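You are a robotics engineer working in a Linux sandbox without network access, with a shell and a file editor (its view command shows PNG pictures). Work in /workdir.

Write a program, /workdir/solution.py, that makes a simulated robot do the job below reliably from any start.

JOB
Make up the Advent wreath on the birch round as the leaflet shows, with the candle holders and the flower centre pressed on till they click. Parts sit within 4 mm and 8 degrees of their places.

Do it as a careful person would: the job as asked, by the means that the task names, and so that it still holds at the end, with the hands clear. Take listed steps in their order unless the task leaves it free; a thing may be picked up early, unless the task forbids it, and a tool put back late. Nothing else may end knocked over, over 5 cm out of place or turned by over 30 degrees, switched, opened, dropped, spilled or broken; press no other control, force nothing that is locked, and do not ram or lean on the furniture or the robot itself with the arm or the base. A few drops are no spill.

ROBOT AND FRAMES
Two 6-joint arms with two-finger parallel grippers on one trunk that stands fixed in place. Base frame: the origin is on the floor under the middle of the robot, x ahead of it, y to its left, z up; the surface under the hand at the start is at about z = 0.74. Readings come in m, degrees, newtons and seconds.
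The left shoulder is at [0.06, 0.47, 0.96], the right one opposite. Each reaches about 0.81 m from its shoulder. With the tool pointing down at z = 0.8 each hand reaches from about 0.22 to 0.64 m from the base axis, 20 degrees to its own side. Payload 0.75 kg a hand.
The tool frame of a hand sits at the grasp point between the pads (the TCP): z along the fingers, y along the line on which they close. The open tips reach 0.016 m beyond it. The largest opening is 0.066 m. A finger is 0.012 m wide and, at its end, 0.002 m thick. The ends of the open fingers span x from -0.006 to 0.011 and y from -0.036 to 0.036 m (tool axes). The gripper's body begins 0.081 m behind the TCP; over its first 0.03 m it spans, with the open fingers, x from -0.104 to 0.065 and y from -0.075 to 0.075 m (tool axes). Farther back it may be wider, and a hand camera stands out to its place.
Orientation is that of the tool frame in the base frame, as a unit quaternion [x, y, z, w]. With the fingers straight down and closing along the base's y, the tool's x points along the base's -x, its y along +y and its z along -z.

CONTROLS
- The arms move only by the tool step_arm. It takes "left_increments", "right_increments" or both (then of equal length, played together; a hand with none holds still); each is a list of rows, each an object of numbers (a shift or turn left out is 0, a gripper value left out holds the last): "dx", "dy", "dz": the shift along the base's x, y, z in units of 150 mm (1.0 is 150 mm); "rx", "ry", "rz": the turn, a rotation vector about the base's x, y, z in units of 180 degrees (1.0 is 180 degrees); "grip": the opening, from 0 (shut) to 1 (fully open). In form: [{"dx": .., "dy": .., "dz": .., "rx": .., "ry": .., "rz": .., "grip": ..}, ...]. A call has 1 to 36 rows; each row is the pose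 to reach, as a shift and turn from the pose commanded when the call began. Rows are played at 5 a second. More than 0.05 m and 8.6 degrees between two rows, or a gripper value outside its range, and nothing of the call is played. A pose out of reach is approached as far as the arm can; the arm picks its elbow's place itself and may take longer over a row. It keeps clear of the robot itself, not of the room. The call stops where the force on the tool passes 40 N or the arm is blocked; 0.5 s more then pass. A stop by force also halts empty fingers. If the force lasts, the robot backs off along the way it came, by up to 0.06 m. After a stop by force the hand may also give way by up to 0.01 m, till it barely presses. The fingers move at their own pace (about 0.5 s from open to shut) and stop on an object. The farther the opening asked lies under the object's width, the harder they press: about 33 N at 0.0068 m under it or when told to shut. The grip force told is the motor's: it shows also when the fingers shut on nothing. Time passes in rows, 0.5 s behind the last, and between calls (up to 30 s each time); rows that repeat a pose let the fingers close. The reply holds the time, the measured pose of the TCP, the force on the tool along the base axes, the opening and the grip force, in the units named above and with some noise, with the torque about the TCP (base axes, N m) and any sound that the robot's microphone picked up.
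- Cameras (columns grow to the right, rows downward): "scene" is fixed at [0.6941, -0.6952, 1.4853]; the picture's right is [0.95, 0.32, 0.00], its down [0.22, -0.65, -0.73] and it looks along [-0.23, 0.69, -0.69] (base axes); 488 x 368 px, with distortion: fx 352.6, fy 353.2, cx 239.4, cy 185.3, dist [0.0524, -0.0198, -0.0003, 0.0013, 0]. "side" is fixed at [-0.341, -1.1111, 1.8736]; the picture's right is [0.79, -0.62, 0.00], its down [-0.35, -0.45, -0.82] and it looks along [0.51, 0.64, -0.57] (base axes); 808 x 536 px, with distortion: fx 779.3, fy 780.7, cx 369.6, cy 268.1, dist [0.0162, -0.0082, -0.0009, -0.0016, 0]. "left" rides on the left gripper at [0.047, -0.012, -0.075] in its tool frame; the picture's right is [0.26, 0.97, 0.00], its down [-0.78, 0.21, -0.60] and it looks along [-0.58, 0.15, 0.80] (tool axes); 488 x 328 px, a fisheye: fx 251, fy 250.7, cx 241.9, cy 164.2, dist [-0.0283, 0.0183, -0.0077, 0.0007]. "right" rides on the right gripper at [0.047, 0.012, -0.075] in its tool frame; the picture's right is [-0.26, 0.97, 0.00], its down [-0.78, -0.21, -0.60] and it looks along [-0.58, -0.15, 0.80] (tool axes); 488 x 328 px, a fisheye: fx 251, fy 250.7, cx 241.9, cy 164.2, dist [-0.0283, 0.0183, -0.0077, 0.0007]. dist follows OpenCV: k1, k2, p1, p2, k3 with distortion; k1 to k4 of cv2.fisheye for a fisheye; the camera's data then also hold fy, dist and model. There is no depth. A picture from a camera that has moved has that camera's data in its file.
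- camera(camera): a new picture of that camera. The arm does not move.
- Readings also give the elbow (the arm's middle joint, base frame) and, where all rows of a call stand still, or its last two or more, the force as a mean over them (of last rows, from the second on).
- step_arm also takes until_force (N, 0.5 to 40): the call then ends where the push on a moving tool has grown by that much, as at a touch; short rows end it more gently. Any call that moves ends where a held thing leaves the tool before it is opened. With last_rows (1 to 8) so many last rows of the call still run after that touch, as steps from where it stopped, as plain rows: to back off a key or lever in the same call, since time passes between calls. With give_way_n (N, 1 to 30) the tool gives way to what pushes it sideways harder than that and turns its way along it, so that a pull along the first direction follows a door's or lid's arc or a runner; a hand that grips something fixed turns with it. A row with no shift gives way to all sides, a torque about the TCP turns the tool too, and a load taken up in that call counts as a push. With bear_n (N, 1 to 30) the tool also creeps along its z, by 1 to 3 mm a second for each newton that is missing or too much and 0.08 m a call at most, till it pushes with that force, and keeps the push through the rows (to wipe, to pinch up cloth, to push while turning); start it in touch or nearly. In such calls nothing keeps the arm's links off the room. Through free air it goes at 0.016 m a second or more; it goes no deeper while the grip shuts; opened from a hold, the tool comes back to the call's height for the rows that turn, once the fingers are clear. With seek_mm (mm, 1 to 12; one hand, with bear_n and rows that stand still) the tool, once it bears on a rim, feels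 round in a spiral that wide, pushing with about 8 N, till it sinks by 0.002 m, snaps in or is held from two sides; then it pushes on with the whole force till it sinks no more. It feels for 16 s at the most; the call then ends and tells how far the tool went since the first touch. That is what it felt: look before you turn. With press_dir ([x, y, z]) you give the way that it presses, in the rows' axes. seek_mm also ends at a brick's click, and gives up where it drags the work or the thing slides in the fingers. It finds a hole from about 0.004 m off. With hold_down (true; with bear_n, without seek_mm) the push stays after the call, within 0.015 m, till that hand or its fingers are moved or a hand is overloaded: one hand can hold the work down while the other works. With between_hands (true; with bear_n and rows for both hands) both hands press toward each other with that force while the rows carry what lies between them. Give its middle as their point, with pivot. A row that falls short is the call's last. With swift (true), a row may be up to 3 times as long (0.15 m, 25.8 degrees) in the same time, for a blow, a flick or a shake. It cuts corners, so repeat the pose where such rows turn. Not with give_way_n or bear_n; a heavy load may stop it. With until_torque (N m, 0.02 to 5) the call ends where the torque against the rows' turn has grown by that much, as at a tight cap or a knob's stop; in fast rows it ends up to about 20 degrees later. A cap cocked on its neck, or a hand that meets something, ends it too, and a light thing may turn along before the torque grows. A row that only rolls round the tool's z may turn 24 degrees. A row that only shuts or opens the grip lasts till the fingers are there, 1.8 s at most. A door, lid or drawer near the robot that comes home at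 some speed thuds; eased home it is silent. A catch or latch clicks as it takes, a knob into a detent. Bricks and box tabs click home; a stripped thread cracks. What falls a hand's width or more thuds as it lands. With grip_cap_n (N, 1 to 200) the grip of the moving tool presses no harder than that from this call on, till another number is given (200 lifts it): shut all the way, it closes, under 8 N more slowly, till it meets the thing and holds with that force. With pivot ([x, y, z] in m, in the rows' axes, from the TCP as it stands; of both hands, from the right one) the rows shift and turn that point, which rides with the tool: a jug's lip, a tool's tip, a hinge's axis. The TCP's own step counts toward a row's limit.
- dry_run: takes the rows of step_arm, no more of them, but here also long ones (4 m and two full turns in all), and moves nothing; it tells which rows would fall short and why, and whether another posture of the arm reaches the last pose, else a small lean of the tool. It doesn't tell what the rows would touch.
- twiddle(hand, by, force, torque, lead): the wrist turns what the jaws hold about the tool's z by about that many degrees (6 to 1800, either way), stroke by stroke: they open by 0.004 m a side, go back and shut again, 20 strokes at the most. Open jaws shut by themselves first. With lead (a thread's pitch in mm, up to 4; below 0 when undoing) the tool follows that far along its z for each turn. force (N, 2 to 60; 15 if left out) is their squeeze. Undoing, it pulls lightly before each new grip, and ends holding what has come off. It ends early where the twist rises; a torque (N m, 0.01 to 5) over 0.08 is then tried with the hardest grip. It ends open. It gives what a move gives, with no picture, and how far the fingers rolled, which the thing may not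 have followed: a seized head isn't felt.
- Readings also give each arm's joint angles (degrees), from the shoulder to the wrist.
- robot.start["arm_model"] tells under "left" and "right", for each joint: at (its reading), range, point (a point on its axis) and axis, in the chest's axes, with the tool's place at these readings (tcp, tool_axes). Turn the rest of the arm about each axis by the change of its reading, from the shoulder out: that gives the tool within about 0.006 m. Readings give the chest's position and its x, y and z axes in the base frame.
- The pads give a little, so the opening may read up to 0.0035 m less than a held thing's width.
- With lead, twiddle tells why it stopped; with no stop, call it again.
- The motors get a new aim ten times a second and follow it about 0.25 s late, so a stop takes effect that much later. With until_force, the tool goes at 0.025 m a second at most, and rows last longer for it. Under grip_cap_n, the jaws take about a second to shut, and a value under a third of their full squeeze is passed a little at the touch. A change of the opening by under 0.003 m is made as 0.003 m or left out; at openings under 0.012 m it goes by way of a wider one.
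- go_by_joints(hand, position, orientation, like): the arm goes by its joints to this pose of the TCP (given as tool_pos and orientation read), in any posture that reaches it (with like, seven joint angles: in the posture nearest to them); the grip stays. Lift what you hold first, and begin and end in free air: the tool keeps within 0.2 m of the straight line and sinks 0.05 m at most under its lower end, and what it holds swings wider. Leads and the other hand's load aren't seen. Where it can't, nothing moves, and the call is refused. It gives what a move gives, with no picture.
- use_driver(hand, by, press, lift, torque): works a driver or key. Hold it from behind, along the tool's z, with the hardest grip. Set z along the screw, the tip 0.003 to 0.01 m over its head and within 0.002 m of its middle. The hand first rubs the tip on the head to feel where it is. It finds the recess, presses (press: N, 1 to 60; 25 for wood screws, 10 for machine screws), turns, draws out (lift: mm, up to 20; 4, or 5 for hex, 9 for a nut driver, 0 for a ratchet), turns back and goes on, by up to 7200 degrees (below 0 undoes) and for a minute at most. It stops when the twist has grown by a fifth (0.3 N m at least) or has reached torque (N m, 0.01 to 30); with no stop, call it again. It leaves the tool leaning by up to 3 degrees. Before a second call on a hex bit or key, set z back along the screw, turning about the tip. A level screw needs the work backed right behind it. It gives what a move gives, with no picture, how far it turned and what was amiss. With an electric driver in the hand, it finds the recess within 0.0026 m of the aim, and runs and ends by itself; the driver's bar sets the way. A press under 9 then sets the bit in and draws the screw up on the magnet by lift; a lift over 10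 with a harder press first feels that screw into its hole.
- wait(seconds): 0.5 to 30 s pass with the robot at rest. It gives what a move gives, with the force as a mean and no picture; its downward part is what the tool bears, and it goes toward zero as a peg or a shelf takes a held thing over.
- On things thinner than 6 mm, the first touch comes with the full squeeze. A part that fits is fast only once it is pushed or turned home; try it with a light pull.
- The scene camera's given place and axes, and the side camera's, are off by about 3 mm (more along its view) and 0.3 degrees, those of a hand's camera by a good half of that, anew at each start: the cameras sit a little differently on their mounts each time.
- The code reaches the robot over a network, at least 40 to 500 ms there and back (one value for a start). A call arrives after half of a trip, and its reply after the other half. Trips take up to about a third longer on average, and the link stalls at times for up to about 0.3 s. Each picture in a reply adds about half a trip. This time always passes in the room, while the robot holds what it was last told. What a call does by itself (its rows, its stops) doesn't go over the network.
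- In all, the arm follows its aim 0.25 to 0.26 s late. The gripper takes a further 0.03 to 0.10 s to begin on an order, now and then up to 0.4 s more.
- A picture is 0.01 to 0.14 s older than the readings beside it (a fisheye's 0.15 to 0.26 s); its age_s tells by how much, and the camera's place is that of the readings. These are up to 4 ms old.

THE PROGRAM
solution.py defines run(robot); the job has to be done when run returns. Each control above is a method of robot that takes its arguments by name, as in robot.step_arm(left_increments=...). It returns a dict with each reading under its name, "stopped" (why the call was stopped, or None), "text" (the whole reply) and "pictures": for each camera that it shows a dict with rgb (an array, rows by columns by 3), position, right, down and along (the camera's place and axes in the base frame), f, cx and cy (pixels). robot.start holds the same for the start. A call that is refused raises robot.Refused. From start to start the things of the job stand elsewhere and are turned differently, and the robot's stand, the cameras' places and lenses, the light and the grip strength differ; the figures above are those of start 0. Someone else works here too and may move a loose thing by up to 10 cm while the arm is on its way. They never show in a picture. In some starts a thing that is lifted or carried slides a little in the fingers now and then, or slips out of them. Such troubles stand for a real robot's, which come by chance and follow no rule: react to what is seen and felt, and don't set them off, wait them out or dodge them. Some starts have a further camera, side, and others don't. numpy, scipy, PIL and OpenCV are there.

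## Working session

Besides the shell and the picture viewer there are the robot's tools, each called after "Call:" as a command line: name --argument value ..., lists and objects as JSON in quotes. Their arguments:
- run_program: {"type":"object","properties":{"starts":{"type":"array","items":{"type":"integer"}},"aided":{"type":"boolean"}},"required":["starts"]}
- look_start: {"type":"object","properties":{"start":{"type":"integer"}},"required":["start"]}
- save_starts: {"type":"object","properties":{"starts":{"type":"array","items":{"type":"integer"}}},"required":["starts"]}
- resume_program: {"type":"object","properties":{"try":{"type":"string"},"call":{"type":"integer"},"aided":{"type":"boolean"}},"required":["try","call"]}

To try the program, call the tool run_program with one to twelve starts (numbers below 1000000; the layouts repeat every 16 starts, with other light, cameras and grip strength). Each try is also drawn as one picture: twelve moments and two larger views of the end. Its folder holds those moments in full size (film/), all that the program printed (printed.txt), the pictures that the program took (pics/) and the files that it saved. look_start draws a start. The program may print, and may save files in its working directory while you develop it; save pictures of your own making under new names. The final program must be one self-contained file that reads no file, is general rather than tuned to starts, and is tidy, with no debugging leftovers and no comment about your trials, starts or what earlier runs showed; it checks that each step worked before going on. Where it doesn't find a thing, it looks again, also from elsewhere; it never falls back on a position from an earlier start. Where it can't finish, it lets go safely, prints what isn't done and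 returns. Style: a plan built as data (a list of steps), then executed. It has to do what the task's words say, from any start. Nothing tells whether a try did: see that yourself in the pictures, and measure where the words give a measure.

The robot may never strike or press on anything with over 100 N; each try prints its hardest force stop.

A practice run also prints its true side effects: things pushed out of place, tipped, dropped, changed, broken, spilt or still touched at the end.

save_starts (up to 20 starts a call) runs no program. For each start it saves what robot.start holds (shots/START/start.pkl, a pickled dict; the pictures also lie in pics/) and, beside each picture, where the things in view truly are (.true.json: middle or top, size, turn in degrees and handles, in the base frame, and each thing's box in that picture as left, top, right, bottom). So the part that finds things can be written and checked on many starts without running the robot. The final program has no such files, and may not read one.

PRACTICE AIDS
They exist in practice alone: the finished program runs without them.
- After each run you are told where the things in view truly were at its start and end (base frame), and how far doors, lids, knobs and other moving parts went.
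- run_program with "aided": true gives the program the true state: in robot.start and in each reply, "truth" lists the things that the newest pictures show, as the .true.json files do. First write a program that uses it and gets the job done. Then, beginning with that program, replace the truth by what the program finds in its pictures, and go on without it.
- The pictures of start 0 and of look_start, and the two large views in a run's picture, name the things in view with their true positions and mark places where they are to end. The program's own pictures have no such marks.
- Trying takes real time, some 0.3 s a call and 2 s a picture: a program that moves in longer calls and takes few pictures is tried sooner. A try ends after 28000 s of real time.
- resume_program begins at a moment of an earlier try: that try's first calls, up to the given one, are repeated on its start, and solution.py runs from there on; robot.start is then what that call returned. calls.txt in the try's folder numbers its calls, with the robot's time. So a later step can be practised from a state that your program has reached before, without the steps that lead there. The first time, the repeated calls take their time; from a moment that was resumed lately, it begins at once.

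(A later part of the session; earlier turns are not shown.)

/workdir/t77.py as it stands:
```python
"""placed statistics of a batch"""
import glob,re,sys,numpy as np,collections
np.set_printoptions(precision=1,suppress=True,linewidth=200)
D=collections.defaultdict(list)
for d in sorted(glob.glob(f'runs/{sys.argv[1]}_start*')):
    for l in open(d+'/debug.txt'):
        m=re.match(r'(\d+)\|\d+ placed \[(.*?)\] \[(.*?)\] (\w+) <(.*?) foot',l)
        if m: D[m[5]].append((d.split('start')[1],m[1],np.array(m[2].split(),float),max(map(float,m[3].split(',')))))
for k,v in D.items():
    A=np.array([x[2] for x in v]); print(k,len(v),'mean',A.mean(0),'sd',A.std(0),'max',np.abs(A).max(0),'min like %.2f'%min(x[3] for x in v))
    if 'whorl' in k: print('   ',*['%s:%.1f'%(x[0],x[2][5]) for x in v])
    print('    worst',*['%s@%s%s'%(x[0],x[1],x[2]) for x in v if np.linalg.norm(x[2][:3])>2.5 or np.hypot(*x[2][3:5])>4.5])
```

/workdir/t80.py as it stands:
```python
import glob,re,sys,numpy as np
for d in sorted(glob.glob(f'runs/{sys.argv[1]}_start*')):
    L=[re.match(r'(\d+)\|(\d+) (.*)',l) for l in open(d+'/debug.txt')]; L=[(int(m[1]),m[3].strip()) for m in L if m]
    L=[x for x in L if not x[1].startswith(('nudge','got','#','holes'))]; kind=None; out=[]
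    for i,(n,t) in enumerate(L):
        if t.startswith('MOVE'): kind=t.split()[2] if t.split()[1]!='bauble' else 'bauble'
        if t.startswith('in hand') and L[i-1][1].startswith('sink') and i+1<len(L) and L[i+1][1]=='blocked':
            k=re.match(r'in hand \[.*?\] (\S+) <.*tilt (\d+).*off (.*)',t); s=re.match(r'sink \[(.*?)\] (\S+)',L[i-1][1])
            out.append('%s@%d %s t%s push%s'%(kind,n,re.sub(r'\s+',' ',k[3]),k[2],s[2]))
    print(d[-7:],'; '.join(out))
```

Call:
run_program --starts '[48,49,50,53,55,56,57,58,59,61,62,63]'

```text
start 48: the program ran to its end; ended at 2242 s after 895 calls; force stops 0; side effects: none; picture: runs/020_start48/film.png
truly, at the start (base frame, m): red candle middle [0.455, -0.11, 0.8], turned -90.0 degrees; pine cone pick middle [0.455, 0.34, 0.779], turned -90.0 degrees; bauble pick middle [0.406, 0.462, 0.775], turned 30.0 degrees; red candle middle [0.525, -0.11, 0.8], turned -90.0 degrees; pine cone pick middle [0.525, 0.34, 0.779], turned -90.0 degrees; bauble pick middle [0.525, 0.41, 0.779], turned -90.0 degrees; red candle middle [0.595, -0.11, 0.8], turned -90.0 degrees; pine cone pick middle [0.577, 0.494, 0.775], turned -30.0 degrees; bauble pick middle [0.595, 0.376, 0.77], turned -179.0 degrees; red candle middle [0.665, -0.11, 0.8], turned -90.0 degrees; pine cone pick middle [0.752, 0.346, 0.759], turned -117.0 degrees; bauble pick middle [0.697, 0.42, 0.775], turned -176.0 degrees; green leaf whorl middle [0.728, -0.262, 0.753], turned 177.0 degrees; red petal whorl middle [0.475, -0.303, 0.754], turned 159.0 degrees; candle holder middle [0.369, 0.227, 0.758], turned -135.0 degrees; candle holder middle [0.374, 0.316, 0.758], turned 128.0 degrees
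truly, at the end (base frame, m): red candle middle [0.624, 0.155, 0.828], turned -87.0 degrees; pine cone pick middle [0.575, 0.177, 0.785], turned -123.0 degrees; bauble pick middle [0.461, 0.04, 0.785], turned 16.0 degrees; red candle middle [0.492, -0.002, 0.827], turned -89.0 degrees; pine cone pick middle [0.54, -0.026, 0.785], turned -138.0 degrees; bauble pick middle [0.522, 0.172, 0.785], turned -90.0 degrees; red candle middle [0.637, 0.01, 0.827], turned -97.0 degrees; pine cone pick middle [0.659, 0.058, 0.785], turned -167.0 degrees; bauble pick middle [0.654, 0.112, 0.785], turned -143.0 degrees; red candle middle [0.479, 0.141, 0.827], turned -75.0 degrees; pine cone pick middle [0.456, 0.093, 0.785], turned -123.0 degrees; bauble pick middle [0.593, -0.021, 0.785], turned 177.0 degrees; green leaf whorl middle [0.558, 0.076, 0.78], turned -179.0 degrees; red petal whorl middle [0.558, 0.073, 0.792], turned -89.0 degrees; candle holder middle [0.624, 0.155, 0.779], turned -133.0 degrees; candle holder middle [0.492, -0.003, 0.778], turned 114.0 degrees
cpu 326 s, filled 19

start 49: the program ran to its end; ended at 2131 s after 1023 calls; force stops 3, the hardest at 45 N; side effects: none; picture: runs/020_start49/film.png
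truly, at the start (base frame, m): red candle middle [0.455, -0.11, 0.8], turned -90.0 degrees; pine cone pick middle [0.381, 0.31, 0.758], turned 40.0 degrees; bauble pick middle [0.439, 0.508, 0.767], turned 66.0 degrees; red candle middle [0.525, -0.11, 0.8], turned -90.0 degrees; pine cone pick middle [0.303, 0.391, 0.76], turned -91.0 degrees; bauble pick middle [0.525, 0.41, 0.779], turned -90.0 degrees; red candle middle [0.595, -0.11, 0.8], turned -90.0 degrees; pine cone pick middle [0.706, 0.33, 0.775], turned 87.0 degrees; bauble pick middle [0.606, 0.365, 0.775], turned 167.0 degrees; red candle middle [0.665, -0.11, 0.8], turned -90.0 degrees; pine cone pick middle [0.577, 0.504, 0.767], turned 154.0 degrees; bauble pick middle [0.659, 0.476, 0.775], turned 39.0 degrees; green leaf whorl middle [0.712, -0.265, 0.754], turned 40.0 degrees; red petal whorl middle [0.475, -0.218, 0.754], turned -90.0 degrees; candle holder middle [0.423, 0.267, 0.762], turned -85.0 degrees; candle holder middle [0.525, 0.27, 0.771], turned -90.0 degrees
truly, at the end (base frame, m): red candle middle [0.617, 0.159, 0.827], turned -88.0 degrees; pine cone pick middle [0.567, 0.177, 0.785], turned -36.0 degrees; bauble pick middle [0.464, 0.032, 0.785], turned -50.0 degrees; red candle middle [0.473, 0.135, 0.827], turned -49.0 degrees; pine cone pick middle [0.455, 0.084, 0.785], turned -56.0 degrees; bauble pick middle [0.514, 0.169, 0.785], turned -89.0 degrees; red candle middle [0.641, 0.015, 0.827], turned -89.0 degrees; pine cone pick middle [0.659, 0.065, 0.785], turned 42.0 degrees; bauble pick middle [0.651, 0.118, 0.785], turned 126.0 degrees; red candle middle [0.497, -0.008, 0.827], turned -90.0 degrees; pine cone pick middle [0.547, -0.027, 0.785], turned 17.0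 degrees; bauble pick middle [0.6, -0.019, 0.785], turned 3.0 degrees; green leaf whorl middle [0.558, 0.075, 0.78], turned 73.0 degrees; red petal whorl middle [0.556, 0.074, 0.792], turned -133.0 degrees; candle holder middle [0.498, -0.009, 0.778], turned 84.0 degrees; candle holder middle [0.617, 0.159, 0.778], turned -101.0 degrees
280|525 TROUBLE the candle holder doesn't sit
cpu 322 s, filled 19

start 50: the program ran to its end; ended at 2353 s after 1151 calls; force stops 0; side effects: none; picture: runs/020_start50/film.png
truly, at the start (base frame, m): red candle middle [0.455, -0.16, 0.8], turned -90.0 degrees; pine cone pick middle [0.312, 0.286, 0.758], turned -90.0 degrees; bauble pick middle [0.436, 0.448, 0.775], turned 3.0 degrees; red candle middle [0.525, -0.16, 0.8], turned -90.0 degrees; pine cone pick middle [0.525, 0.29, 0.779], turned -86.0 degrees; bauble pick middle [0.504, 0.326, 0.77], turned 8.0 degrees; red candle middle [0.595, -0.16, 0.8], turned -90.0 degrees; pine cone pick middle [0.619, 0.448, 0.775], turned -56.0 degrees; bauble pick middle [0.595, 0.36, 0.779], turned -90.0 degrees; red candle middle [0.665, -0.16, 0.8], turned -90.0 degrees; pine cone pick middle [0.594, 0.29, 0.779], turned 96.0 degrees; bauble pick middle [0.52, 0.415, 0.775], turned -168.0 degrees; green leaf whorl middle [0.635, -0.324, 0.754], turned -2.0 degrees; red petal whorl middle [0.477, -0.351, 0.754], turned 141.0 degrees; candle holder middle [0.455, 0.22, 0.771], turned -90.0 degrees; candle holder middle [0.366, 0.229, 0.758], turned 54.0 degrees
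truly, at the end (base frame, m): red candle middle [0.631, 0.103, 0.827], turned -102.0 degrees; pine cone pick middle [0.459, 0.055, 0.785], turned -29.0 degrees; bauble pick middle [0.459, 0.002, 0.785], turned -21.0 degrees; red candle middle [0.487, -0.044, 0.827], turned -89.0 degrees; pine cone pick middle [0.585, 0.129, 0.785], turned -83.0 degrees; bauble pick middle [0.658, 0.057, 0.785], turned 64.0 degrees; red candle middle [0.485, 0.101, 0.827], turned -88.0 degrees; pine cone pick middle [0.533, -0.07, 0.785], turned -128.0 degrees; bauble pick middle [0.586, -0.07, 0.785], turned -143.0 degrees; red candle middle [0.632, -0.043, 0.827], turned -81.0 degrees; pine cone pick middle [0.658, 0.003, 0.785], turned 39.0 degrees; bauble pick middle [0.532, 0.128, 0.785], turned -170.0 degrees; green leaf whorl middle [0.558, 0.03, 0.78], turned 62.0 degrees; red petal whorl middle [0.557, 0.027, 0.792], turned -144.0 degrees; candle holder middle [0.485, 0.101, 0.778], turned -92.0 degrees; candle holder middle [0.631, 0.103, 0.778], turned 67.0 degrees
173|372 TROUBLE the green leaf whorl doesn't sit
224|464 TROUBLE the green leaf whorl doesn't sit
664|1308 TROUBLE lost sight of the pine cone pick
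693|1369 TROUBLE the pine cone pick can't be gripped
708|1399 TROUBLE the pine cone pick can't be gripped
725|1434 TROUBLE the pine cone pick can't be gripped
736|1456 TROUBLE lost sight of the pine cone pick
cpu 440 s, filled 19

start 53: the program ran to its end; ended at 2407 s after 1034 calls; force stops 0; side effects: none; picture: runs/020_start53/film.png
truly, at the start (base frame, m): red candle middle [0.455, -0.11, 0.8], turned -90.0 degrees; pine cone pick middle [0.455, 0.34, 0.779], turned -90.0 degrees; bauble pick middle [0.415, 0.411, 0.775], turned -152.0 degrees; red candle middle [0.525, -0.11, 0.8], turned -90.0 degrees; pine cone pick middle [0.528, 0.307, 0.77], turned 74.0 degrees; bauble pick middle [0.39, 0.201, 0.767], turned -11.0 degrees; red candle middle [0.595, -0.11, 0.8], turned -90.0 degrees; pine cone pick middle [0.724, 0.339, 0.767], turned 55.0 degrees; bauble pick middle [0.719, 0.56, 0.753], turned -23.0 degrees; red candle middle [0.665, -0.11, 0.8], turned -90.0 degrees; pine cone pick middle [0.575, 0.469, 0.767], turned -43.0 degrees; bauble pick middle [0.651, 0.447, 0.775], turned 168.0 degrees; green leaf whorl middle [0.664, -0.287, 0.754], turned -74.0 degrees; red petal whorl middle [0.475, -0.218, 0.754], turned -90.0 degrees; candle holder middle [0.455, 0.27, 0.771], turned -90.0 degrees; candle holder middle [0.356, 0.261, 0.758], turned -53.0 degrees
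truly, at the end (base frame, m): red candle middle [0.622, 0.154, 0.827], turned -85.0 degrees; pine cone pick middle [0.574, 0.177, 0.785], turned -120.0 degrees; bauble pick middle [0.521, 0.173, 0.785], turned -152.0 degrees; red candle middle [0.488, -0.003, 0.827], turned -80.0 degrees; pine cone pick middle [0.657, 0.057, 0.785], turned 93.0 degrees; bauble pick middle [0.653, 0.11, 0.785], turned 17.0 degrees; red candle middle [0.634, 0.009, 0.827], turned -85.0 degrees; pine cone pick middle [0.537, -0.025, 0.785], turned 52.0 degrees; bauble pick middle [0.459, 0.041, 0.785], turned 101.0 degrees; red candle middle [0.477, 0.143, 0.827], turned -78.0 degrees; pine cone pick middle [0.455, 0.094, 0.785], turned -6.0 degrees; bauble pick middle [0.59, -0.021, 0.785], turned 138.0 degrees; green leaf whorl middle [0.555, 0.075, 0.78], turned -54.0 degrees; red petal whorl middle [0.553, 0.074, 0.792], turned -137.0 degrees; candle holder middle [0.489, -0.003, 0.778], turned -121.0 degrees; candle holder middle [0.622, 0.154, 0.778], turned -25.0 degrees
158|360 TROUBLE the red petal whorl doesn't sit
212|469 TROUBLE the red petal whorl doesn't sit
cpu 351 s, filled 19

start 55: the program ran to its end; ended at 2325 s after 1043 calls; force stops 0; side effects: none; picture: runs/020_start55/film.png
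truly, at the start (base frame, m): red candle middle [0.455, -0.11, 0.8], turned -90.0 degrees; pine cone pick middle [0.385, 0.279, 0.767], turned 174.0 degrees; bauble pick middle [0.403, 0.443, 0.775], turned 154.0 degrees; red candle middle [0.525, -0.11, 0.8], turned -90.0 degrees; pine cone pick middle [0.472, 0.307, 0.77], turned 1.0 degrees; bauble pick middle [0.525, 0.41, 0.779], turned -90.0 degrees; red candle middle [0.595, -0.11, 0.8], turned -90.0 degrees; pine cone pick middle [0.602, 0.505, 0.767], turned 20.0 degrees; bauble pick middle [0.533, 0.468, 0.775], turned -94.0 degrees; red candle middle [0.665, -0.11, 0.8], turned -90.0 degrees; pine cone pick middle [0.657, 0.376, 0.769], turned 0.0 degrees; bauble pick middle [0.717, 0.474, 0.775], turned 25.0 degrees; green leaf whorl middle [0.684, -0.263, 0.754], turned 179.0 degrees; red petal whorl middle [0.473, -0.324, 0.754], turned 76.0 degrees; candle holder middle [0.366, 0.347, 0.758], turned -24.0 degrees; candle holder middle [0.525, 0.27, 0.771], turned -90.0 degrees
truly, at the end (base frame, m): red candle middle [0.63, 0.149, 0.827], turned -86.0 degrees; pine cone pick middle [0.657, 0.049, 0.785], turned -133.0 degrees; bauble pick middle [0.458, 0.048, 0.785], turned 150.0 degrees; red candle middle [0.485, 0.003, 0.827], turned -87.0 degrees; pine cone pick middle [0.531, -0.024, 0.785], turned 35.0 degrees; bauble pick middle [0.657, 0.103, 0.785], turned -151.0 degrees; red candle middle [0.631, 0.003, 0.827], turned -84.0 degrees; pine cone pick middle [0.583, 0.175, 0.785], turned -56.0 degrees; bauble pick middle [0.53, 0.175, 0.785], turned -99.0 degrees; red candle middle [0.484, 0.147, 0.827], turned -78.0 degrees; pine cone pick middle [0.458, 0.101, 0.785], turned -36.0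 degrees; bauble pick middle [0.584, -0.024, 0.785], turned 5.0 degrees; green leaf whorl middle [0.558, 0.075, 0.78], turned -119.0 degrees; red petal whorl middle [0.56, 0.076, 0.792], turned 19.0 degrees; candle holder middle [0.63, 0.149, 0.778], turned -59.0 degrees; candle holder middle [0.631, 0.003, 0.778], turned -88.0 degrees
169|347 TROUBLE the red petal whorl doesn't sit
305|672 TROUBLE no way to set the candle holder in as it is held
457|1002 TROUBLE lost sight of the candle holder
cpu 392 s, filled 19

start 56: the program ran to its end; ended at 2060 s after 987 calls; force stops 0; side effects: none; picture: runs/020_start56/film.png
truly, at the start (base frame, m): red candle middle [0.455, -0.11, 0.8], turned -90.0 degrees; pine cone pick middle [0.455, 0.34, 0.779], turned -90.0 degrees; bauble pick middle [0.396, 0.402, 0.767], turned -125.0 degrees; red candle middle [0.525, -0.11, 0.8], turned -90.0 degrees; pine cone pick middle [0.368, 0.225, 0.767], turned -41.0 degrees; bauble pick middle [0.507, 0.376, 0.77], turned 166.0 degrees; red candle middle [0.595, -0.11, 0.8], turned -90.0 degrees; pine cone pick middle [0.595, 0.34, 0.779], turned -90.0 degrees; bauble pick middle [0.636, 0.473, 0.775], turned 54.0 degrees; red candle middle [0.665, -0.11, 0.8], turned -90.0 degrees; pine cone pick middle [0.566, 0.487, 0.775], turned 23.0 degrees; bauble pick middle [0.716, 0.374, 0.775], turned -61.0 degrees; green leaf whorl middle [0.666, -0.312, 0.754], turned 29.0 degrees; red petal whorl middle [0.475, -0.218, 0.754], turned -90.0 degrees; candle holder middle [0.521, 0.302, 0.762], turned 21.0 degrees; candle holder middle [0.386, 0.324, 0.758], turned -47.0 degrees
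truly, at the end (base frame, m): red candle middle [0.629, 0.151, 0.827], turned -89.0 degrees; pine cone pick middle [0.458, 0.103, 0.785], turned -87.0 degrees; bauble pick middle [0.458, 0.05, 0.785], turned -124.0 degrees; red candle middle [0.486, 0.005, 0.827], turned -83.0 degrees; pine cone pick middle [0.532, -0.023, 0.785], turned -71.0 degrees; bauble pick middle [0.53, 0.176, 0.785], turned -163.0 degrees; red candle middle [0.631, 0.005, 0.827], turned -94.0 degrees; pine cone pick middle [0.657, 0.051, 0.785], turned -147.0 degrees; bauble pick middle [0.657, 0.105, 0.785], turned 1.0 degrees; red candle middle [0.485, 0.149, 0.827], turned -83.0 degrees; pine cone pick middle [0.583, 0.177, 0.785], turned -19.0 degrees; bauble pick middle [0.585, -0.022, 0.785], turned -79.0 degrees; green leaf whorl middle [0.557, 0.077, 0.78], turned 120.0 degrees; red petal whorl middle [0.556, 0.076, 0.792], turned -142.0 degrees; candle holder middle [0.484, 0.149, 0.778], turned -90.0 degrees; candle holder middle [0.63, 0.151, 0.778], turned -49.0 degrees
175|351 TROUBLE the red petal whorl doesn't sit
cpu 359 s, filled 19

start 57: the program ran to its end; ended at 2113 s after 920 calls; force stops 0; side effects: none; picture: runs/020_start57/film.png
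truly, at the start (base frame, m): red candle middle [0.455, -0.11, 0.8], turned -90.0 degrees; pine cone pick middle [0.371, 0.317, 0.767], turned -150.0 degrees; bauble pick middle [0.477, 0.478, 0.775], turned -63.0 degrees; red candle middle [0.525, -0.11, 0.8], turned -90.0 degrees; pine cone pick middle [0.525, 0.34, 0.779], turned -90.0 degrees; bauble pick middle [0.525, 0.41, 0.779], turned -90.0 degrees; red candle middle [0.595, -0.11, 0.8], turned -90.0 degrees; pine cone pick middle [0.573, 0.464, 0.775], turned -13.0 degrees; bauble pick middle [0.586, 0.368, 0.775], turned -84.0 degrees; red candle middle [0.665, -0.11, 0.8], turned -90.0 degrees; pine cone pick middle [0.716, 0.438, 0.763], turned -86.0 degrees; bauble pick middle [0.644, 0.477, 0.775], turned -80.0 degrees; green leaf whorl middle [0.696, -0.249, 0.754], turned -102.0 degrees; red petal whorl middle [0.475, -0.218, 0.754], turned -90.0 degrees; candle holder middle [0.455, 0.27, 0.771], turned -90.0 degrees; candle holder middle [0.376, 0.193, 0.758], turned 53.0 degrees
truly, at the end (base frame, m): red candle middle [0.625, 0.154, 0.827], turned -90.0 degrees; pine cone pick middle [0.577, 0.177, 0.785], turned -136.0 degrees; bauble pick middle [0.461, 0.042, 0.785], turned -67.0 degrees; red candle middle [0.48, 0.142, 0.827], turned -51.0 degrees; pine cone pick middle [0.659, 0.056, 0.785], turned -152.0 degrees; bauble pick middle [0.524, 0.173, 0.785], turned -99.0 degrees; red candle middle [0.636, 0.008, 0.827], turned -92.0 degrees; pine cone pick middle [0.538, -0.026, 0.785], turned -78.0 degrees; bauble pick middle [0.655, 0.109, 0.785], turned -126.0 degrees; red candle middle [0.49, -0.002, 0.827], turned -94.0 degrees; pine cone pick middle [0.457, 0.094, 0.785],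 turned 129.0 degrees; bauble pick middle [0.592, -0.022, 0.785], turned -134.0 degrees; green leaf whorl middle [0.558, 0.075, 0.78], turned -55.0 degrees; red petal whorl middle [0.556, 0.073, 0.792], turned -134.0 degrees; candle holder middle [0.48, 0.143, 0.778], turned -118.0 degrees; candle holder middle [0.625, 0.154, 0.778], turned 60.0 degrees
515|1136 TROUBLE no free way
cpu 345 s, filled 19

start 58: the program ran to its end; ended at 2490 s after 1283 calls; force stops 0; side effects: none; picture: runs/020_start58/film.png
truly, at the start (base frame, m): red candle middle [0.455, -0.11, 0.8], turned -90.0 degrees; pine cone pick middle [0.455, 0.34, 0.779], turned -90.0 degrees; bauble pick middle [0.41, 0.462, 0.775], turned 24.0 degrees; red candle middle [0.525, -0.11, 0.8], turned -90.0 degrees; pine cone pick middle [0.38, 0.314, 0.759], turned -67.0 degrees; bauble pick middle [0.516, 0.437, 0.775], turned 70.0 degrees; red candle middle [0.595, -0.11, 0.8], turned -90.0 degrees; pine cone pick middle [0.595, 0.34, 0.779], turned -90.0 degrees; bauble pick middle [0.595, 0.41, 0.779], turned -90.0 degrees; red candle middle [0.665, -0.11, 0.8], turned -90.0 degrees; pine cone pick middle [0.653, 0.599, 0.76], turned 116.0 degrees; bauble pick middle [0.692, 0.378, 0.775], turned 121.0 degrees; green leaf whorl middle [0.669, -0.315, 0.754], turned 11.0 degrees; red petal whorl middle [0.475, -0.218, 0.754], turned -90.0 degrees; candle holder middle [0.36, 0.226, 0.758], turned 105.0 degrees; candle holder middle [0.525, 0.27, 0.771], turned -90.0 degrees
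truly, at the end (base frame, m): red candle middle [0.639, 0.138, 0.827], turned -97.0 degrees; pine cone pick middle [0.519, -0.021, 0.785], turned -155.0 degrees; bauble pick middle [0.455, 0.061, 0.785], turned 1.0 degrees; red candle middle [0.476, 0.012, 0.827], turned -96.0 degrees; pine cone pick middle [0.596, 0.17, 0.785], turned 53.0 degrees; bauble pick middle [0.543, 0.176, 0.785], turned 57.0 degrees; red candle middle [0.62, -0.007, 0.827], turned -96.0 degrees; pine cone pick middle [0.653, 0.036, 0.785], turned -166.0 degrees; bauble pick middle [0.659, 0.089, 0.785], turned -122.0 degrees; red candle middle [0.494, 0.155, 0.827], turned -92.0 degrees; pine cone pick middle [0.462, 0.113, 0.785], turned -124.0 degrees; bauble pick middle [0.571, -0.028, 0.785], turned 84.0 degrees; green leaf whorl middle [0.557, 0.074, 0.78], turned 55.0 degrees; red petal whorl middle [0.555, 0.075, 0.792], turned 160.0 degrees; candle holder middle [0.639, 0.138, 0.778], turned 98.0 degrees; candle holder middle [0.494, 0.156, 0.778], turned -118.0 degrees
126|257 TROUBLE the green leaf whorl doesn't sit
809|1454 TROUBLE the pine cone pick won't go in
839|1522 TROUBLE lost sight of the pine cone pick
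cpu 371 s, filled 19

start 59: the program ran to its end; ended at 2139 s after 1060 calls; force stops 0; side effects: none; picture: runs/020_start59/film.png
truly, at the start (base frame, m): red candle middle [0.455, -0.11, 0.8], turned -90.0 degrees; pine cone pick middle [0.506, 0.373, 0.775], turned -51.0 degrees; bauble pick middle [0.391, 0.463, 0.767], turned -43.0 degrees; red candle middle [0.525, -0.11, 0.8], turned -90.0 degrees; pine cone pick middle [0.294, 0.352, 0.759], turned 24.0 degrees; bauble pick middle [0.389, 0.264, 0.767], turned 119.0 degrees; red candle middle [0.595, -0.11, 0.8], turned -90.0 degrees; pine cone pick middle [0.558, 0.504, 0.767], turned 94.0 degrees; bauble pick middle [0.622, 0.377, 0.775], turned -176.0 degrees; red candle middle [0.665, -0.11, 0.8], turned -90.0 degrees; pine cone pick middle [0.618, 0.504, 0.767], turned 109.0 degrees; bauble pick middle [0.723, 0.49, 0.767], turned -49.0 degrees; green leaf whorl middle [0.706, -0.294, 0.754], turned 48.0 degrees; red petal whorl middle [0.475, -0.218, 0.754], turned -90.0 degrees; candle holder middle [0.358, 0.198, 0.758], turned -74.0 degrees; candle holder middle [0.525, 0.27, 0.771], turned -90.0 degrees
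truly, at the end (base frame, m): red candle middle [0.63, 0.15, 0.827], turned -88.0 degrees; pine cone pick middle [0.532, -0.024, 0.785], turned -15.0 degrees; bauble pick middle [0.459, 0.049, 0.785], turned -57.0 degrees; red candle middle [0.485, 0.002, 0.826], turned -84.0 degrees; pine cone pick middle [0.583, 0.175, 0.785], turned 42.0 degrees; bauble pick middle [0.53, 0.175, 0.785], turned 110.0 degrees; red candle middle [0.631, 0.003, 0.827], turned -84.0 degrees; pine cone pick middle [0.658, 0.05, 0.785], turned -12.0 degrees; bauble pick middle [0.657, 0.103, 0.785], turned 136.0 degrees; red candle middle [0.484, 0.146, 0.827], turned -85.0 degrees; pine cone pick middle [0.458, 0.101, 0.785], turned 98.0 degrees; bauble pick middle [0.586, -0.023, 0.785], turned -69.0 degrees; green leaf whorl middle [0.558, 0.076, 0.78], turned 60.0 degrees; red petal whorl middle [0.555, 0.076, 0.792], turned 167.0 degrees; candle holder middle [0.63, 0.149, 0.778], turned -66.0 degrees; candle holder middle [0.485, 0.148, 0.778], turned -119.0 degrees
127|246 TROUBLE the green leaf whorl doesn't sit
173|331 TROUBLE the green leaf whorl doesn't sit
221|407 TROUBLE the green leaf whorl doesn't sit
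cpu 368 s, filled 19

start 61: the program ran to its end; ended at 2108 s after 988 calls; force stops 0; side effects: none; picture: runs/020_start61/film.png
truly, at the start (base frame, m): red candle middle [0.455, -0.16, 0.8], turned -90.0 degrees; pine cone pick middle [0.507, 0.323, 0.775], turned -77.0 degrees; bauble pick middle [0.447, 0.408, 0.775], turned -121.0 degrees; red candle middle [0.525, -0.16, 0.8], turned -90.0 degrees; pine cone pick middle [0.365, 0.299, 0.767], turned -115.0 degrees; bauble pick middle [0.522, 0.4, 0.775], turned -164.0 degrees; red candle middle [0.595, -0.16, 0.8], turned -90.0 degrees; pine cone pick middle [0.595, 0.29, 0.779], turned -90.0 degrees; bauble pick middle [0.602, 0.426, 0.775], turned 176.0 degrees; red candle middle [0.665, -0.16, 0.8], turned -90.0 degrees; pine cone pick middle [0.665, 0.29, 0.779], turned -90.0 degrees; bauble pick middle [0.678, 0.407, 0.775], turned -50.0 degrees; green leaf whorl middle [0.691, -0.278, 0.754], turned -158.0 degrees; red petal whorl middle [0.475, -0.268, 0.754], turned -90.0 degrees; candle holder middle [0.382, 0.207, 0.758], turned 33.0 degrees; candle holder middle [0.483, 0.252, 0.762], turned -68.0 degrees
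truly, at the end (base frame, m): red candle middle [0.633, 0.101, 0.828], turned -102.0 degrees; pine cone pick middle [0.587, 0.129, 0.785], turned -60.0 degrees; bauble pick middle [0.457, 0.007, 0.785], turned -124.0 degrees; red candle middle [0.482, -0.039, 0.827], turned -87.0 degrees; pine cone pick middle [0.459, 0.061, 0.785], turned -121.0 degrees; bauble pick middle [0.534, 0.13, 0.785], turned -153.0 degrees; red candle middle [0.486, 0.105, 0.827], turned -95.0 degrees; pine cone pick middle [0.527, -0.068, 0.785], turned -138.0 degrees; bauble pick middle [0.658, 0.053, 0.785], turned 108.0 degrees; red candle middle [0.628, -0.045, 0.827], turned -83.0 degrees; pine cone pick middle [0.655, 0.0, 0.785], turned -108.0 degrees; bauble pick middle [0.58, -0.07, 0.785], turned -101.0 degrees; green leaf whorl middle [0.557, 0.03, 0.78], turned -123.0 degrees; red petal whorl middle [0.555, 0.029, 0.792], turned -150.0 degrees; candle holder middle [0.633, 0.1, 0.779], turned 31.0 degrees; candle holder middle [0.487, 0.105, 0.778], turned 153.0 degrees
304|640 TROUBLE stopped in row 10 (left hand): the held thing left the tool; the commanded pose is now the measured one
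cpu 362 s, filled 19

start 62: the program ran to its end; ended at 2229 s after 1038 calls; force stops 0; side effects: none; picture: runs/020_start62/film.png
truly, at the start (base frame, m): red candle middle [0.455, -0.16, 0.8], turned -90.0 degrees; pine cone pick middle [0.455, 0.29, 0.779], turned -90.0 degrees; bauble pick middle [0.395, 0.436, 0.767], turned 107.0 degrees; red candle middle [0.525, -0.16, 0.8], turned -90.0 degrees; pine cone pick middle [0.526, 0.257, 0.775], turned 145.0 degrees; bauble pick middle [0.372, 0.288, 0.767], turned -74.0 degrees; red candle middle [0.595, -0.16, 0.8], turned -90.0 degrees; pine cone pick middle [0.689, 0.429, 0.775], turned 124.0 degrees; bauble pick middle [0.602, 0.331, 0.775], turned 174.0 degrees; red candle middle [0.665, -0.16, 0.8], turned -90.0 degrees; pine cone pick middle [0.714, 0.314, 0.775], turned -34.0 degrees; bauble pick middle [0.562, 0.424, 0.775], turned -77.0 degrees; green leaf whorl middle [0.658, -0.335, 0.754], turned 35.0 degrees; red petal whorl middle [0.488, -0.318, 0.754], turned 35.0 degrees; candle holder middle [0.386, 0.166, 0.758], turned 76.0 degrees; candle holder middle [0.359, 0.228, 0.758], turned 124.0 degrees
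truly, at the end (base frame, m): red candle middle [0.63, 0.101, 0.826], turned -96.0 degrees; pine cone pick middle [0.459, 0.055, 0.785], turned -88.0 degrees; bauble pick middle [0.458, 0.002, 0.785], turned 83.0 degrees; red candle middle [0.485, -0.044, 0.827], turned -90.0 degrees; pine cone pick middle [0.585, 0.128, 0.785], turned 170.0 degrees; bauble pick middle [0.531, 0.128, 0.785], turned -74.0 degrees; red candle middle [0.485, 0.101, 0.827], turned -87.0 degrees; pine cone pick middle [0.531, -0.071, 0.785], turned 113.0 degrees; bauble pick middle [0.585, -0.071, 0.785], turned 126.0 degrees; red candle middle [0.631, -0.044, 0.827], turned -90.0 degrees; pine cone pick middle [0.657, 0.002, 0.785], turned -61.0 degrees; bauble pick middle [0.657, 0.056, 0.785], turned -138.0 degrees; green leaf whorl middle [0.558, 0.028, 0.78], turned 64.0 degrees; red petal whorl middle [0.56, 0.029, 0.792], turned 17.0 degrees; candle holder middle [0.485, 0.101, 0.778], turned -93.0 degrees; candle holder middle [0.631, 0.102, 0.777], turned 157.0 degrees
166|344 TROUBLE the red petal whorl doesn't sit
230|471 TROUBLE the fingers missed the flower centre
242|504 TROUBLE lost sight of the flower centre
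443|907 TROUBLE lost sight of the candle holder
cpu 369 s, filled 19

start 63: the program ran to its end; ended at 2482 s after 1011 calls; force stops 0; side effects: none; picture: runs/020_start63/film.png
truly, at the start (base frame, m): red candle middle [0.455, -0.11, 0.8], turned -90.0 degrees; pine cone pick middle [0.449, 0.307, 0.77], turned -110.0 degrees; bauble pick middle [0.463, 0.507, 0.767], turned -102.0 degrees; red candle middle [0.525, -0.11, 0.8], turned -90.0 degrees; pine cone pick middle [0.379, 0.313, 0.767], turned -45.0 degrees; bauble pick middle [0.525, 0.41, 0.779], turned -90.0 degrees; red candle middle [0.595, -0.11, 0.8], turned -90.0 degrees; pine cone pick middle [0.557, 0.506, 0.767], turned -171.0 degrees; bauble pick middle [0.609, 0.384, 0.775], turned 120.0 degrees; red candle middle [0.665, -0.11, 0.8], turned -90.0 degrees; pine cone pick middle [0.68, 0.462, 0.775], turned -165.0 degrees; bauble pick middle [0.619, 0.472, 0.775], turned -115.0 degrees; green leaf whorl middle [0.654, -0.323, 0.754], turned -95.0 degrees; red petal whorl middle [0.491, -0.267, 0.754], turned 98.0 degrees; candle holder middle [0.41, 0.246, 0.766], turned 91.0 degrees; candle holder middle [0.518, 0.309, 0.762], turned 169.0 degrees
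truly, at the end (base frame, m): red candle middle [0.632, 0.146, 0.827], turned -94.0 degrees; pine cone pick middle [0.656, 0.045, 0.785], turned -87.0 degrees; bauble pick middle [0.457, 0.051, 0.785], turned -138.0 degrees; red candle middle [0.482, 0.004, 0.827], turned -91.0 degrees; pine cone pick middle [0.458, 0.104, 0.785], turned -57.0 degrees; bauble pick middle [0.533, 0.175, 0.785], turned -91.0 degrees; red candle middle [0.628, 0.0, 0.827], turned -79.0 degrees; pine cone pick middle [0.586, 0.174, 0.785], turned 98.0 degrees; bauble pick middle [0.581, -0.025, 0.785], turned 67.0 degrees; red candle middle [0.486, 0.149, 0.827], turned -75.0 degrees; pine cone pick middle [0.527, -0.024, 0.785], turned 169.0 degrees; bauble pick middle [0.657, 0.099, 0.785], turned 178.0 degrees; green leaf whorl middle [0.557, 0.075, 0.78], turned -123.0 degrees; red petal whorl middle [0.56, 0.075, 0.792], turned 7.0 degrees; candle holder middle [0.632, 0.146, 0.778], turned 82.0 degrees; candle holder middle [0.628, 0.0, 0.778], turned -151.0 degrees
134|325 TROUBLE the red petal whorl is not where it was
376|868 TROUBLE lost sight of the candle holder
526|1260 TROUBLE lost sight of the pine cone pick
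587|1418 TROUBLE lost sight of the pine cone pick
612|1478 TROUBLE lost sight of the pine cone pick
cpu 369 s, filled 19
```

```bash
cd /workdir; cat t78.py; python t78.py 020; python t77.py 020; python t80.py 020
```

```text
"""whorl spins"""
from rp import *
for d in sorted(glob.glob(f'runs/{sys.argv[1]}_start*')):
    L=pickle.load(open(d+'/log.pkl','rb')); out=''
    for n,k,e in L:
        if n=='mark' and k in('in hand','placed') and e['parts'] and 'whorl' in e['parts'][0][0]:
            p=P(e['parts'][0]); s=wrap(bearing(p.frame[:3,0])-e['state'][26]+(90*DEG if p.kind is RED else 0),2*np.pi/p.kind.leaves)/DEG
            out+=' %.1f(z%.0f)'%(s,p.foot[2]/MM-806) if k=='in hand' else ' => %s %.1f |'%(p.kind.name[0],s)
    print(d[-2:],out)
48  -0.4(z12) -0.6(z-8) => g -3.9 | -0.3(z11) -0.2(z-6) => r -3.9 |
49  0.7(z11) 0.7(z-8) => g 4.6 | -1.6(z12) -0.8(z8) -1.4(z-6) => r 2.4 |
50  4.9(z15) 0.3(z8) 5.6(z-7) => g 6.3 | 0.6(z9) 1.1(z-7) => g 8.4 | 0.0(z12) -0.4(z-5) => g -1.2 | 1.3(z6) 1.7(z-6) => r -3.3 |
53  -0.9(z11) -0.9(z-6) => g 1.7 | -1.9(z10) -2.3(z-6) => r -7.6 | -5.1(z9) 0.0(z8) -0.5(z10) -0.9(z-5) => r -7.9 | -0.3(z10) -0.2(z-5) => r -0.5 |
55  6.0(z11) 0.3(z10) 0.7(z-4) => g -0.2 | -0.1(z9) -0.1(z-5) => r 6.7 | 0.5(z12) 0.6(z-7) => r 5.5 |
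56  3.5(z10) 0.5(z13) 0.7(z-5) => g -0.9 | -5.0(z10) -0.6(z11) -0.8(z-5) => r 11.0 | -0.3(z10) -0.2(z-6) => r -0.5 |
57  -0.5(z11) -0.7(z-6) => g 1.1 | -4.3(z10) -0.7(z13) -2.8(z-5) => r 3.2 |
58  0.0(z9) 1.8(z-2) 2.7(z-10) => g 7.2 | -4.7(z14) -0.2(z12) 0.1(z-4) => g 2.5 | 0.7(z11) 1.0(z-4) => r 0.1 |
59  0.5(z12) 8.2(z-5) => g 12.7 | -2.9(z7) 1.1(z-5) => g 10.5 | -0.1(z11) 2.6(z-5) => g 7.4 | -3.1(z12) -0.1(z10) -0.5(z-2) -0.2(z-11) => g -0.5 | 0.6(z12) 0.4(z-6) => r -1.2 |
61  -0.6(z14) -0.5(z-5) => g -1.8 | -0.3(z13) -3.0(z-2) -3.8(z-7) => r -1.2 |
62  1.0(z8) 1.2(z-6) => g 4.0 | -0.3(z9) 0.3(z-2) 0.5(z-8) => r 6.5 | -4.5(z10) -0.4(z11) -0.5(z-6) => r 4.3 |
63  1.1(z11) 1.4(z-6) => g -0.7 | 1.5(z13) 2.5(z-2) 2.8(z-5) => r -4.4 |
green leaf whorl 18 mean [-0.3 -0.3  0.3  0.2 -0.1  3.2] sd [0.2 0.3 0.2 0.3 0.1 4.6] max [ 0.7  0.6  0.6  0.6  0.4 12.7] min like 0.94
    48:-3.9 49:4.6 50:6.3 50:8.4 50:-1.2 53:1.7 55:-0.2 56:-0.9 57:1.1 58:7.2 58:2.5 59:12.7 59:10.5 59:7.4 59:-0.5 61:-1.8 62:4.0 63:-0.7
    worst
red petal whorl 17 mean [-0.3 -0.5  0.8 -0.2 -0.1  0.5] sd [0.2 0.4 0.2 0.2 0.3 5.1] max [ 0.6  1.   1.4  0.5  0.8 11. ] min like 0.85
    48:-3.9 49:2.4 50:-3.3 53:-7.6 53:-7.9 53:-0.5 55:6.7 55:5.5 56:11.0 56:-0.5 57:3.2 58:0.1 59:-1.2 61:-1.2 62:6.5 62:4.3 63:-4.4
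    worst
flower centre 12 mean [-0.3 -0.2  0.4 -0.   0.5 -0.2] sd [0.2 0.3 0.2 1.2 0.7 0.7] max [0.6 0.5 0.9 2.2 1.8 1.8] min like 0.93
    worst
candle holder 49 mean [ 0.2 -0.1  0.2  0.6  0.9  0. ] sd [0.5 0.4 0.8 1.1 1.4 0.3] max [1.3 1.4 4.6 3.1 4.  1. ] min like 0.46
    worst 49@280[-0.3  0.4  4.6 -0.4 -4.  -0.1]
pine cone pick 48 mean [ 0.2  0.  -0.9 -0.4 -0.5 -0. ] sd [0.5 0.4 0.7 1.  1.  0.2] max [1.7 0.8 2.4 3.2 2.8 0.5] min like 0.53
    worst 53@516[-0.7  0.2 -2.4 -0.3 -0.9  0.1]
bauble pick 48 mean [ 0.1  0.1 -0.6  0.6 -0.2  0. ] sd [0.4 0.5 0.4 0.6 0.8 0.5] max [0.9 1.4 1.7 1.8 3.1 1.3] min like 0.88
    worst
red candle 48 mean [ 0.   0.4 -0.1 -0.2 -0.1 -0.2] sd [0.6 0.8 0.9 1.1 0.9 1.7] max [1.9 2.4 2.6 2.1 2.6 3.5] min like 0.60
    worst 50@1086[-0.1  0.1  2.6  0.4 -1.5 -3.4] 61@964[ 1.   2.4  0.1  0.1 -2.6  1.4]
start48 bauble@659 [-0.6 0.6 -0.9] t1 push3.77
start49 
start50 holder@387 [ 1.6 -1.1 -0.7] t3 push3.17
start53 centre@292 [ 1. 0.9 -1.4] t1 push3.23; cone@649 [ 0.2 -1.2 -0.2] t2 push6.33
start55 
start56 holder@343 [ 0.3 0.8 -1.9] t1 push6.98
start57 cone@558 [ 1.2 -0.2 -1.7] t6 push3.28
start58 holder@311 [ 0.6 0.1 -1. ] t2 push6.17; cone@641 [ 1.3 -2.2 0.6] t5 push3.47; cone@724 [-0.6 -1.6 -0. ] t2 push3.40
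start59 centre@333 [ 1.2 0.5 -1.6] t1 push3.03
start61 cone@565 [ 1. -0.1 -1.7] t3 push7.41
start62 cone@648 [-0.8 -0.4 -0.6] t3 push3.09; cone@679 [-0.1 -0.9 -0.8] t2 push4.25; bauble@837 [-0.1 -0.6 -0.6] t3 push4.16
start63 
```

```bash
cd /workdir; for s in 48 49 50 53 55 56 57 58 59 61 62 63; do echo "== $s"; python dl2.py 020_start$s 0-9999 "MOVE pine,TURN,TROUBLE,laid" | cut -c1-120 | grep -v '^$' | grep -v 'MOVE pine.* left [234][05]' | grep -v "whorl doesn't"; done
```

```text
== 48
499 TURN <[732.4 369.6 764.9] tilt 104 az -48> left 137.45 10.44
517 laid <[374.6 219.7 762.1] tilt 99 az -148>
528 MOVE pine cone pick 4 left 65.00 5.80
== 49
280 TROUBLE the candle holder doesn't sit
554 MOVE pine cone pick 1 left 50.00 7.60
602 TURN <[281.7 399.2 772.6] tilt 121 az -19> left 120.00 1.10
616 laid <[319.6 127.5 763.6] tilt 100 az -120>
622 TURN <[316.7 117.9 771.] tilt 118 az -123> right -100.00 1.09
636 laid <[379.6 -167.4 772.7] tilt 100 az 121>
644 MOVE pine cone pick 4 right 60.00 5.48
== 50
664 TROUBLE lost sight of the pine cone pick
693 TROUBLE the pine cone pick can't be gripped
708 TROUBLE the pine cone pick can't be gripped
725 TROUBLE the pine cone pick can't be gripped
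736 TROUBLE lost sight of the pine cone pick
== 53
596 TURN <[554.4 452.2 768.3] tilt 100 az 54> left 100.00 1.26
611 laid <[294.7 177.7 762.2] tilt 100 az -90>
619 MOVE pine cone pick 4 left 60.00 5.26
788 TURN <[738.8 567.6 737.2] tilt 66 az -171> left 47.43 7.00
807 laid <[298.2 152.4 742.1] tilt 66 az 69>
== 55
235 TURN <[569.8 -348.5 747.3] tilt 92 az -98> right 41.67 6.33
250 laid <[343.8 -121.6 738.2] tilt 2 az -22>
305 TROUBLE no way to set the candle holder in as it is held
312 laid <[280.9 138.4 741.1] tilt 48 az 0>
441 TURN <[707.2 278.1 759.5] tilt 92 az -0> left 131.64 5.17
451 laid <[329.3 219. 774.] tilt 106 az -120>
457 TROUBLE lost sight of the candle holder
== 56
== 57
505 MOVE pine cone pick 4 left 0.00 6.34
515 TROUBLE no free way
522 laid <[345.5 222. 741.4] tilt 54 az -121>
535 MOVE pine cone pick 4 left 55.00 4.46
== 58
224 TURN <[717. -168.9 747.4] tilt 1 az -175> right 50.00 2.91
239 laid <[314.5 -99.6 739.6] tilt 0 az -109>
514 MOVE pine cone pick 1 left 60.00 6.27
589 TURN <[680.9 598.4 771.7] tilt 122 az -175> left 112.33 9.83
612 laid <[311.8 171.1 760.6] tilt 97 az -107>
618 MOVE pine cone pick 4 left 65.00 6.03
809 TROUBLE the pine cone pick won't go in
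827 laid <[300.9 107.5 767.7] tilt 98 az 89>
839 TROUBLE lost sight of the pine cone pick
856 TURN <[281.9 123.6 772.2] tilt 121 az 70> left 120.00 1.61
870 laid <[363.2 247.9 761.9] tilt 100 az -119>
876 MOVE pine cone pick 4 left 55.00 7.29
== 59
627 TURN <[280.5 370.7 768.4] tilt 111 az -53> left 110.00 1.15
641 laid <[304. 191.6 760.1] tilt 95 az -92>
654 MOVE pine cone pick 1 left 55.00 5.37
== 61
304 TROUBLE stopped in row 10 (left hand): the held thing left the tool; the commanded pose is now the measured one
321 TURN <[534.1 103.1 775.] tilt 48 az -20> left 67.60 7.45
338 laid <[283. 127.5 743.4] tilt 51 az 0>
== 62
230 TROUBLE the fingers missed the flower centre
242 TROUBLE lost sight of the flower centre
443 TROUBLE lost sight of the candle holder
== 63
134 TROUBLE the red petal whorl is not where it was
355 TURN <[687.7 291.3 750.4] tilt 47 az -2> left 80.00 1.46
369 laid <[298.2 127.6 752.5] tilt 49 az 60>
376 TROUBLE lost sight of the candle holder
391 TURN <[306.6 138.7 761.8] tilt 105 az 61> left 80.00 1.94
402 laid <[318.9 162.2 753.3] tilt 50 az -120>
526 TROUBLE lost sight of the pine cone pick
587 TROUBLE lost sight of the pine cone pick
612 TROUBLE lost sight of the pine cone pick
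647 TURN <[264.2 398.2 771.9] tilt 122 az 17> left 120.00 0.99
662 laid <[309.5 198. 762.] tilt 99 az -91>
668 MOVE pine cone pick 4 left 60.00 4.97
```

```bash
cd /workdir; awk -F'|' '$1>=228 && $1<=280' runs/020_start49/debug.txt | grep -v -E 'nudge|got|hover' | sed 's/  */ /g' | cut -c1-190; python dl2.py 020_start49 281-330 "MOVE,in hand,placed,blocked,#,inspect,grip" | cut -c1-260
```

```text
228|465 sink [ 0.7 -0.3 2.4] 0.98 [-4.4 2.7 4.1] [ 0.1 0.3 0.4 0.1 0.5 -0.1]
229|466 sink [ 0.6 -0.3 1.4] 1.57 [-10. 9.5 4.6] [ 0. 0.1 0.7 0.2 0.4 -0.3]
230|467 sink [ 0.7 -0.2 -0.7] 1.74 [ 4.9 -5.1 4.5] [ 0. 1. -0.3 0.2 0.2 -0.2]
232|467 holes [[8, 10], [8, 5, 4, 3]] 0.14 [484. 69.7 4.8]
232|467 in hand [ 0.3 0. -0. 0.2 0.8 -0.3] 0.84 <candle holder foot [562.2 3.5 767.7] tilt 1 az 108> off [-0.5 0.3 -5.3]
233|469 sink [-0.7 0.9 6.8] 2.25 [-8.9 8.4 6.6] [ 0. -0.1 0.3 0.1 0.7 -0.2]
234|470 sink [ 0.5 -0.2 5.7] 2.88 [-5.3 5.4 9.3] [ 0. -0.2 -0.1 0.1 0.7 -0.2]
235|471 sink [ 0.9 -0.6 5.7] 3.91 [-4.5 4.2 9.9] [ 0. -0.4 0.1 0.1 0.5 -0.2]
236|472 sink [ 1.1 -0.7 3.9] 4.36 [ 3.6 -2.6 12.8] [-0. 0.1 -0.5 0.2 0. -0.2]
237|473 press [ 0.8 -0.3 4.2] [ 3.7 -3.9 12.8] [ 0. -0.3 -0.8 0.1 -0.1 -0.3]
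238|475 press [ 0.7 -0.2 3.1] [ 2.9 -3. 16.3] [ 0. -0.5 -1.3 0. 0.1 -0.1]
239|476 press [ 0.6 -0.1 2.9] [ 4.7 -4.6 17.8] [ 0. -1.1 -1.4 0. -0.2 -0.1]
240|477 press [ 0.4 -0. 2.4] [ 5.3 -4.3 18.3] [ 0. -1.6 -1.4 0. -0.5 -0.1]
241|478 press [0.4 0.1 1.2] [ 8.5 -5.2 22.3] [ 0. -2. -1.6 0.1 -0.6 -0.2]
242|480 press [0.3 0.2 1.2] [11.2 -9.6 26.9] [ 0.1 -2.6 -1.6 0.1 -0.7 -0.1]
243|481 press [0.4 0.4 1.1] [11.4 -8.9 32. ] [ 0.1 -3.1 -1.9 0. -0.3 -0. ]
244|483 # stopped in row 9 (left hand): the force on the tool passed its limit at 40 N (the readings are from after the stop); the commanded pose is now the measured one ['stopped in row 9 (
248|488 press [1.2 0.4 6.4] [ 0.3 -0.9 0.3] [-0. 0.6 -0.2 0.2 0.6 0. ]
249|489 press [1.7 0.5 5.8] [ 0.8 -0.2 4.1] [ 0.1 0. -0.2 0.3 0.7 0.1]
250|490 press [2.4 0.2 5.7] [ 1. 1.4 11.8] [ 0.2 -0.6 -0.3 0.1 0.7 0.3]
251|492 press [ 2.9 -0. 5.9] [ 0.9 2.1 17.3] [ 0.2 -1.2 -0.3 0.2 0.8 0.2]
252|493 press [ 3.5 -0.6 6.2] [-3.2 5. 19.4] [ 0.2 -1.9 -0.4 0.2 1.1 0.1]
253|494 press [ 5.1 -1.8 8.3] [-6.2 6.8 23.6] [ 0.1 -2.7 -0.3 0.4 0.6 -0.3]
254|495 press [ 6.6 -3.1 10.4] [-6.8 8. 24.6] [ 0.1 -3.5 -0.4 0.3 0.5 -0.4]
255|497 press [ 8.2 -4.2 12.2] [-8.6 8.9 28.3] [ 0.1 -4.2 -0.4 0.6 0.4 -0.9]
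256|498 press [ 9.6 -5.6 13.7] [-10.3 12. 31.3] [ 0. -5.1 -0.3 0.9 0.3 -1.3]
257|499 # stopped in row 3 (left hand): the force on the tool passed its limit at 40 N (the readings are from after the stop); the commanded pose is now the measured one ['stopped in row 3 (
261|504 press [ 9. -5.3 18.7] [ 8.3 -8.8 -0.1] [ 0. 0.9 -0.4 -0.2 -0.4 -0.3]
262|505 press [ 7.6 -3.8 19.9] [ 7.3 -9.7 1.5] [ 0. 0.2 -0.5 -0.4 -0.4 -0.2]
263|506 press [ 6.5 -2.8 21.4] [ 8.4 -11.8 5.4] [ 0. -0.5 -0.5 0. -0.8 -0.7]
264|508 press [ 5.4 -2. 22.8] [ 6.2 -10.2 8.1] [-0. -1.2 -0.7 0.3 -0.7 -1.2]
265|509 press [ 4.5 -1.2 23.8] [ 5.8 -11.2 9.8] [-0.1 -1.8 -0.9 -1.6 -0.7 0.6]
266|510 press [ 3.9 -0.7 24.9] [ 5.2 -10.8 12.1] [ -0.1 -2.5 -1.2 -11.4 -0.7 10.3]
267|511 press [ 3.3 -0.3 25. ] [ 3.4 -11.4 13.8] [ -0.1 -3. -1.7 -41.3 -0.9 39.9]
268|512 press [ 2.3 0.5 24.9] [ 5.2 -10.5 14.7] [ -0.1 -3.7 -2.1 -71.9 -1.8 70.4]
269|514 press [ 2.2 0.9 24.5] [ 5.8 -9.9 17.9] [ -0.2 -4.2 -2.7 -81.9 -2.6 80.1]
270|515 press [ 2.7 2.2 23.9] [ 4.9 -7.8 21.8] [ -0.3 -4.7 -3.1 -74.2 -3.2 71.8]
271|516 press [ 4.8 3.7 29.3] [ 0.3 -0.5 39.6] [-0.5 -5.7 -1.3 -0.8 1. -2.6]
272|517 # stopped in row 3 (left hand): the force on the tool passed its limit at 45 N (the readings are from after the stop); the commanded pose is now the measured one ['stopped in row 3 (
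280|525 holes [[], []] 0.14 [484. 69.7 4.8]
280|525 placed [-0.3 0.4 4.6 -0.4 -4. -0.1] [0.41, 0.46] False <candle holder foot [564.2 3.4 763.7] tilt 4 az 174>
280|525 TROUBLE the candle holder doesn't sit

291 inspect <[572.6 -4. 769.1] tilt 33 az 137> 0.77 False
293 inspect <[572.6 -4. 768.7] tilt 32 az 137> 0.61 False
295 inspect <[572.8 -3.3 768.7] tilt 32 az 140> 0.57 False
297 inspect <[572.5 -3.5 769.3] tilt 32 az 138> 0.62 True
297 MOVE candle holder 9 right 40.00 6.39
306 grip 27.50 312:[-0.6 -1. 9.3] t0 322:[-1. -1.2 -3.9] t1
```

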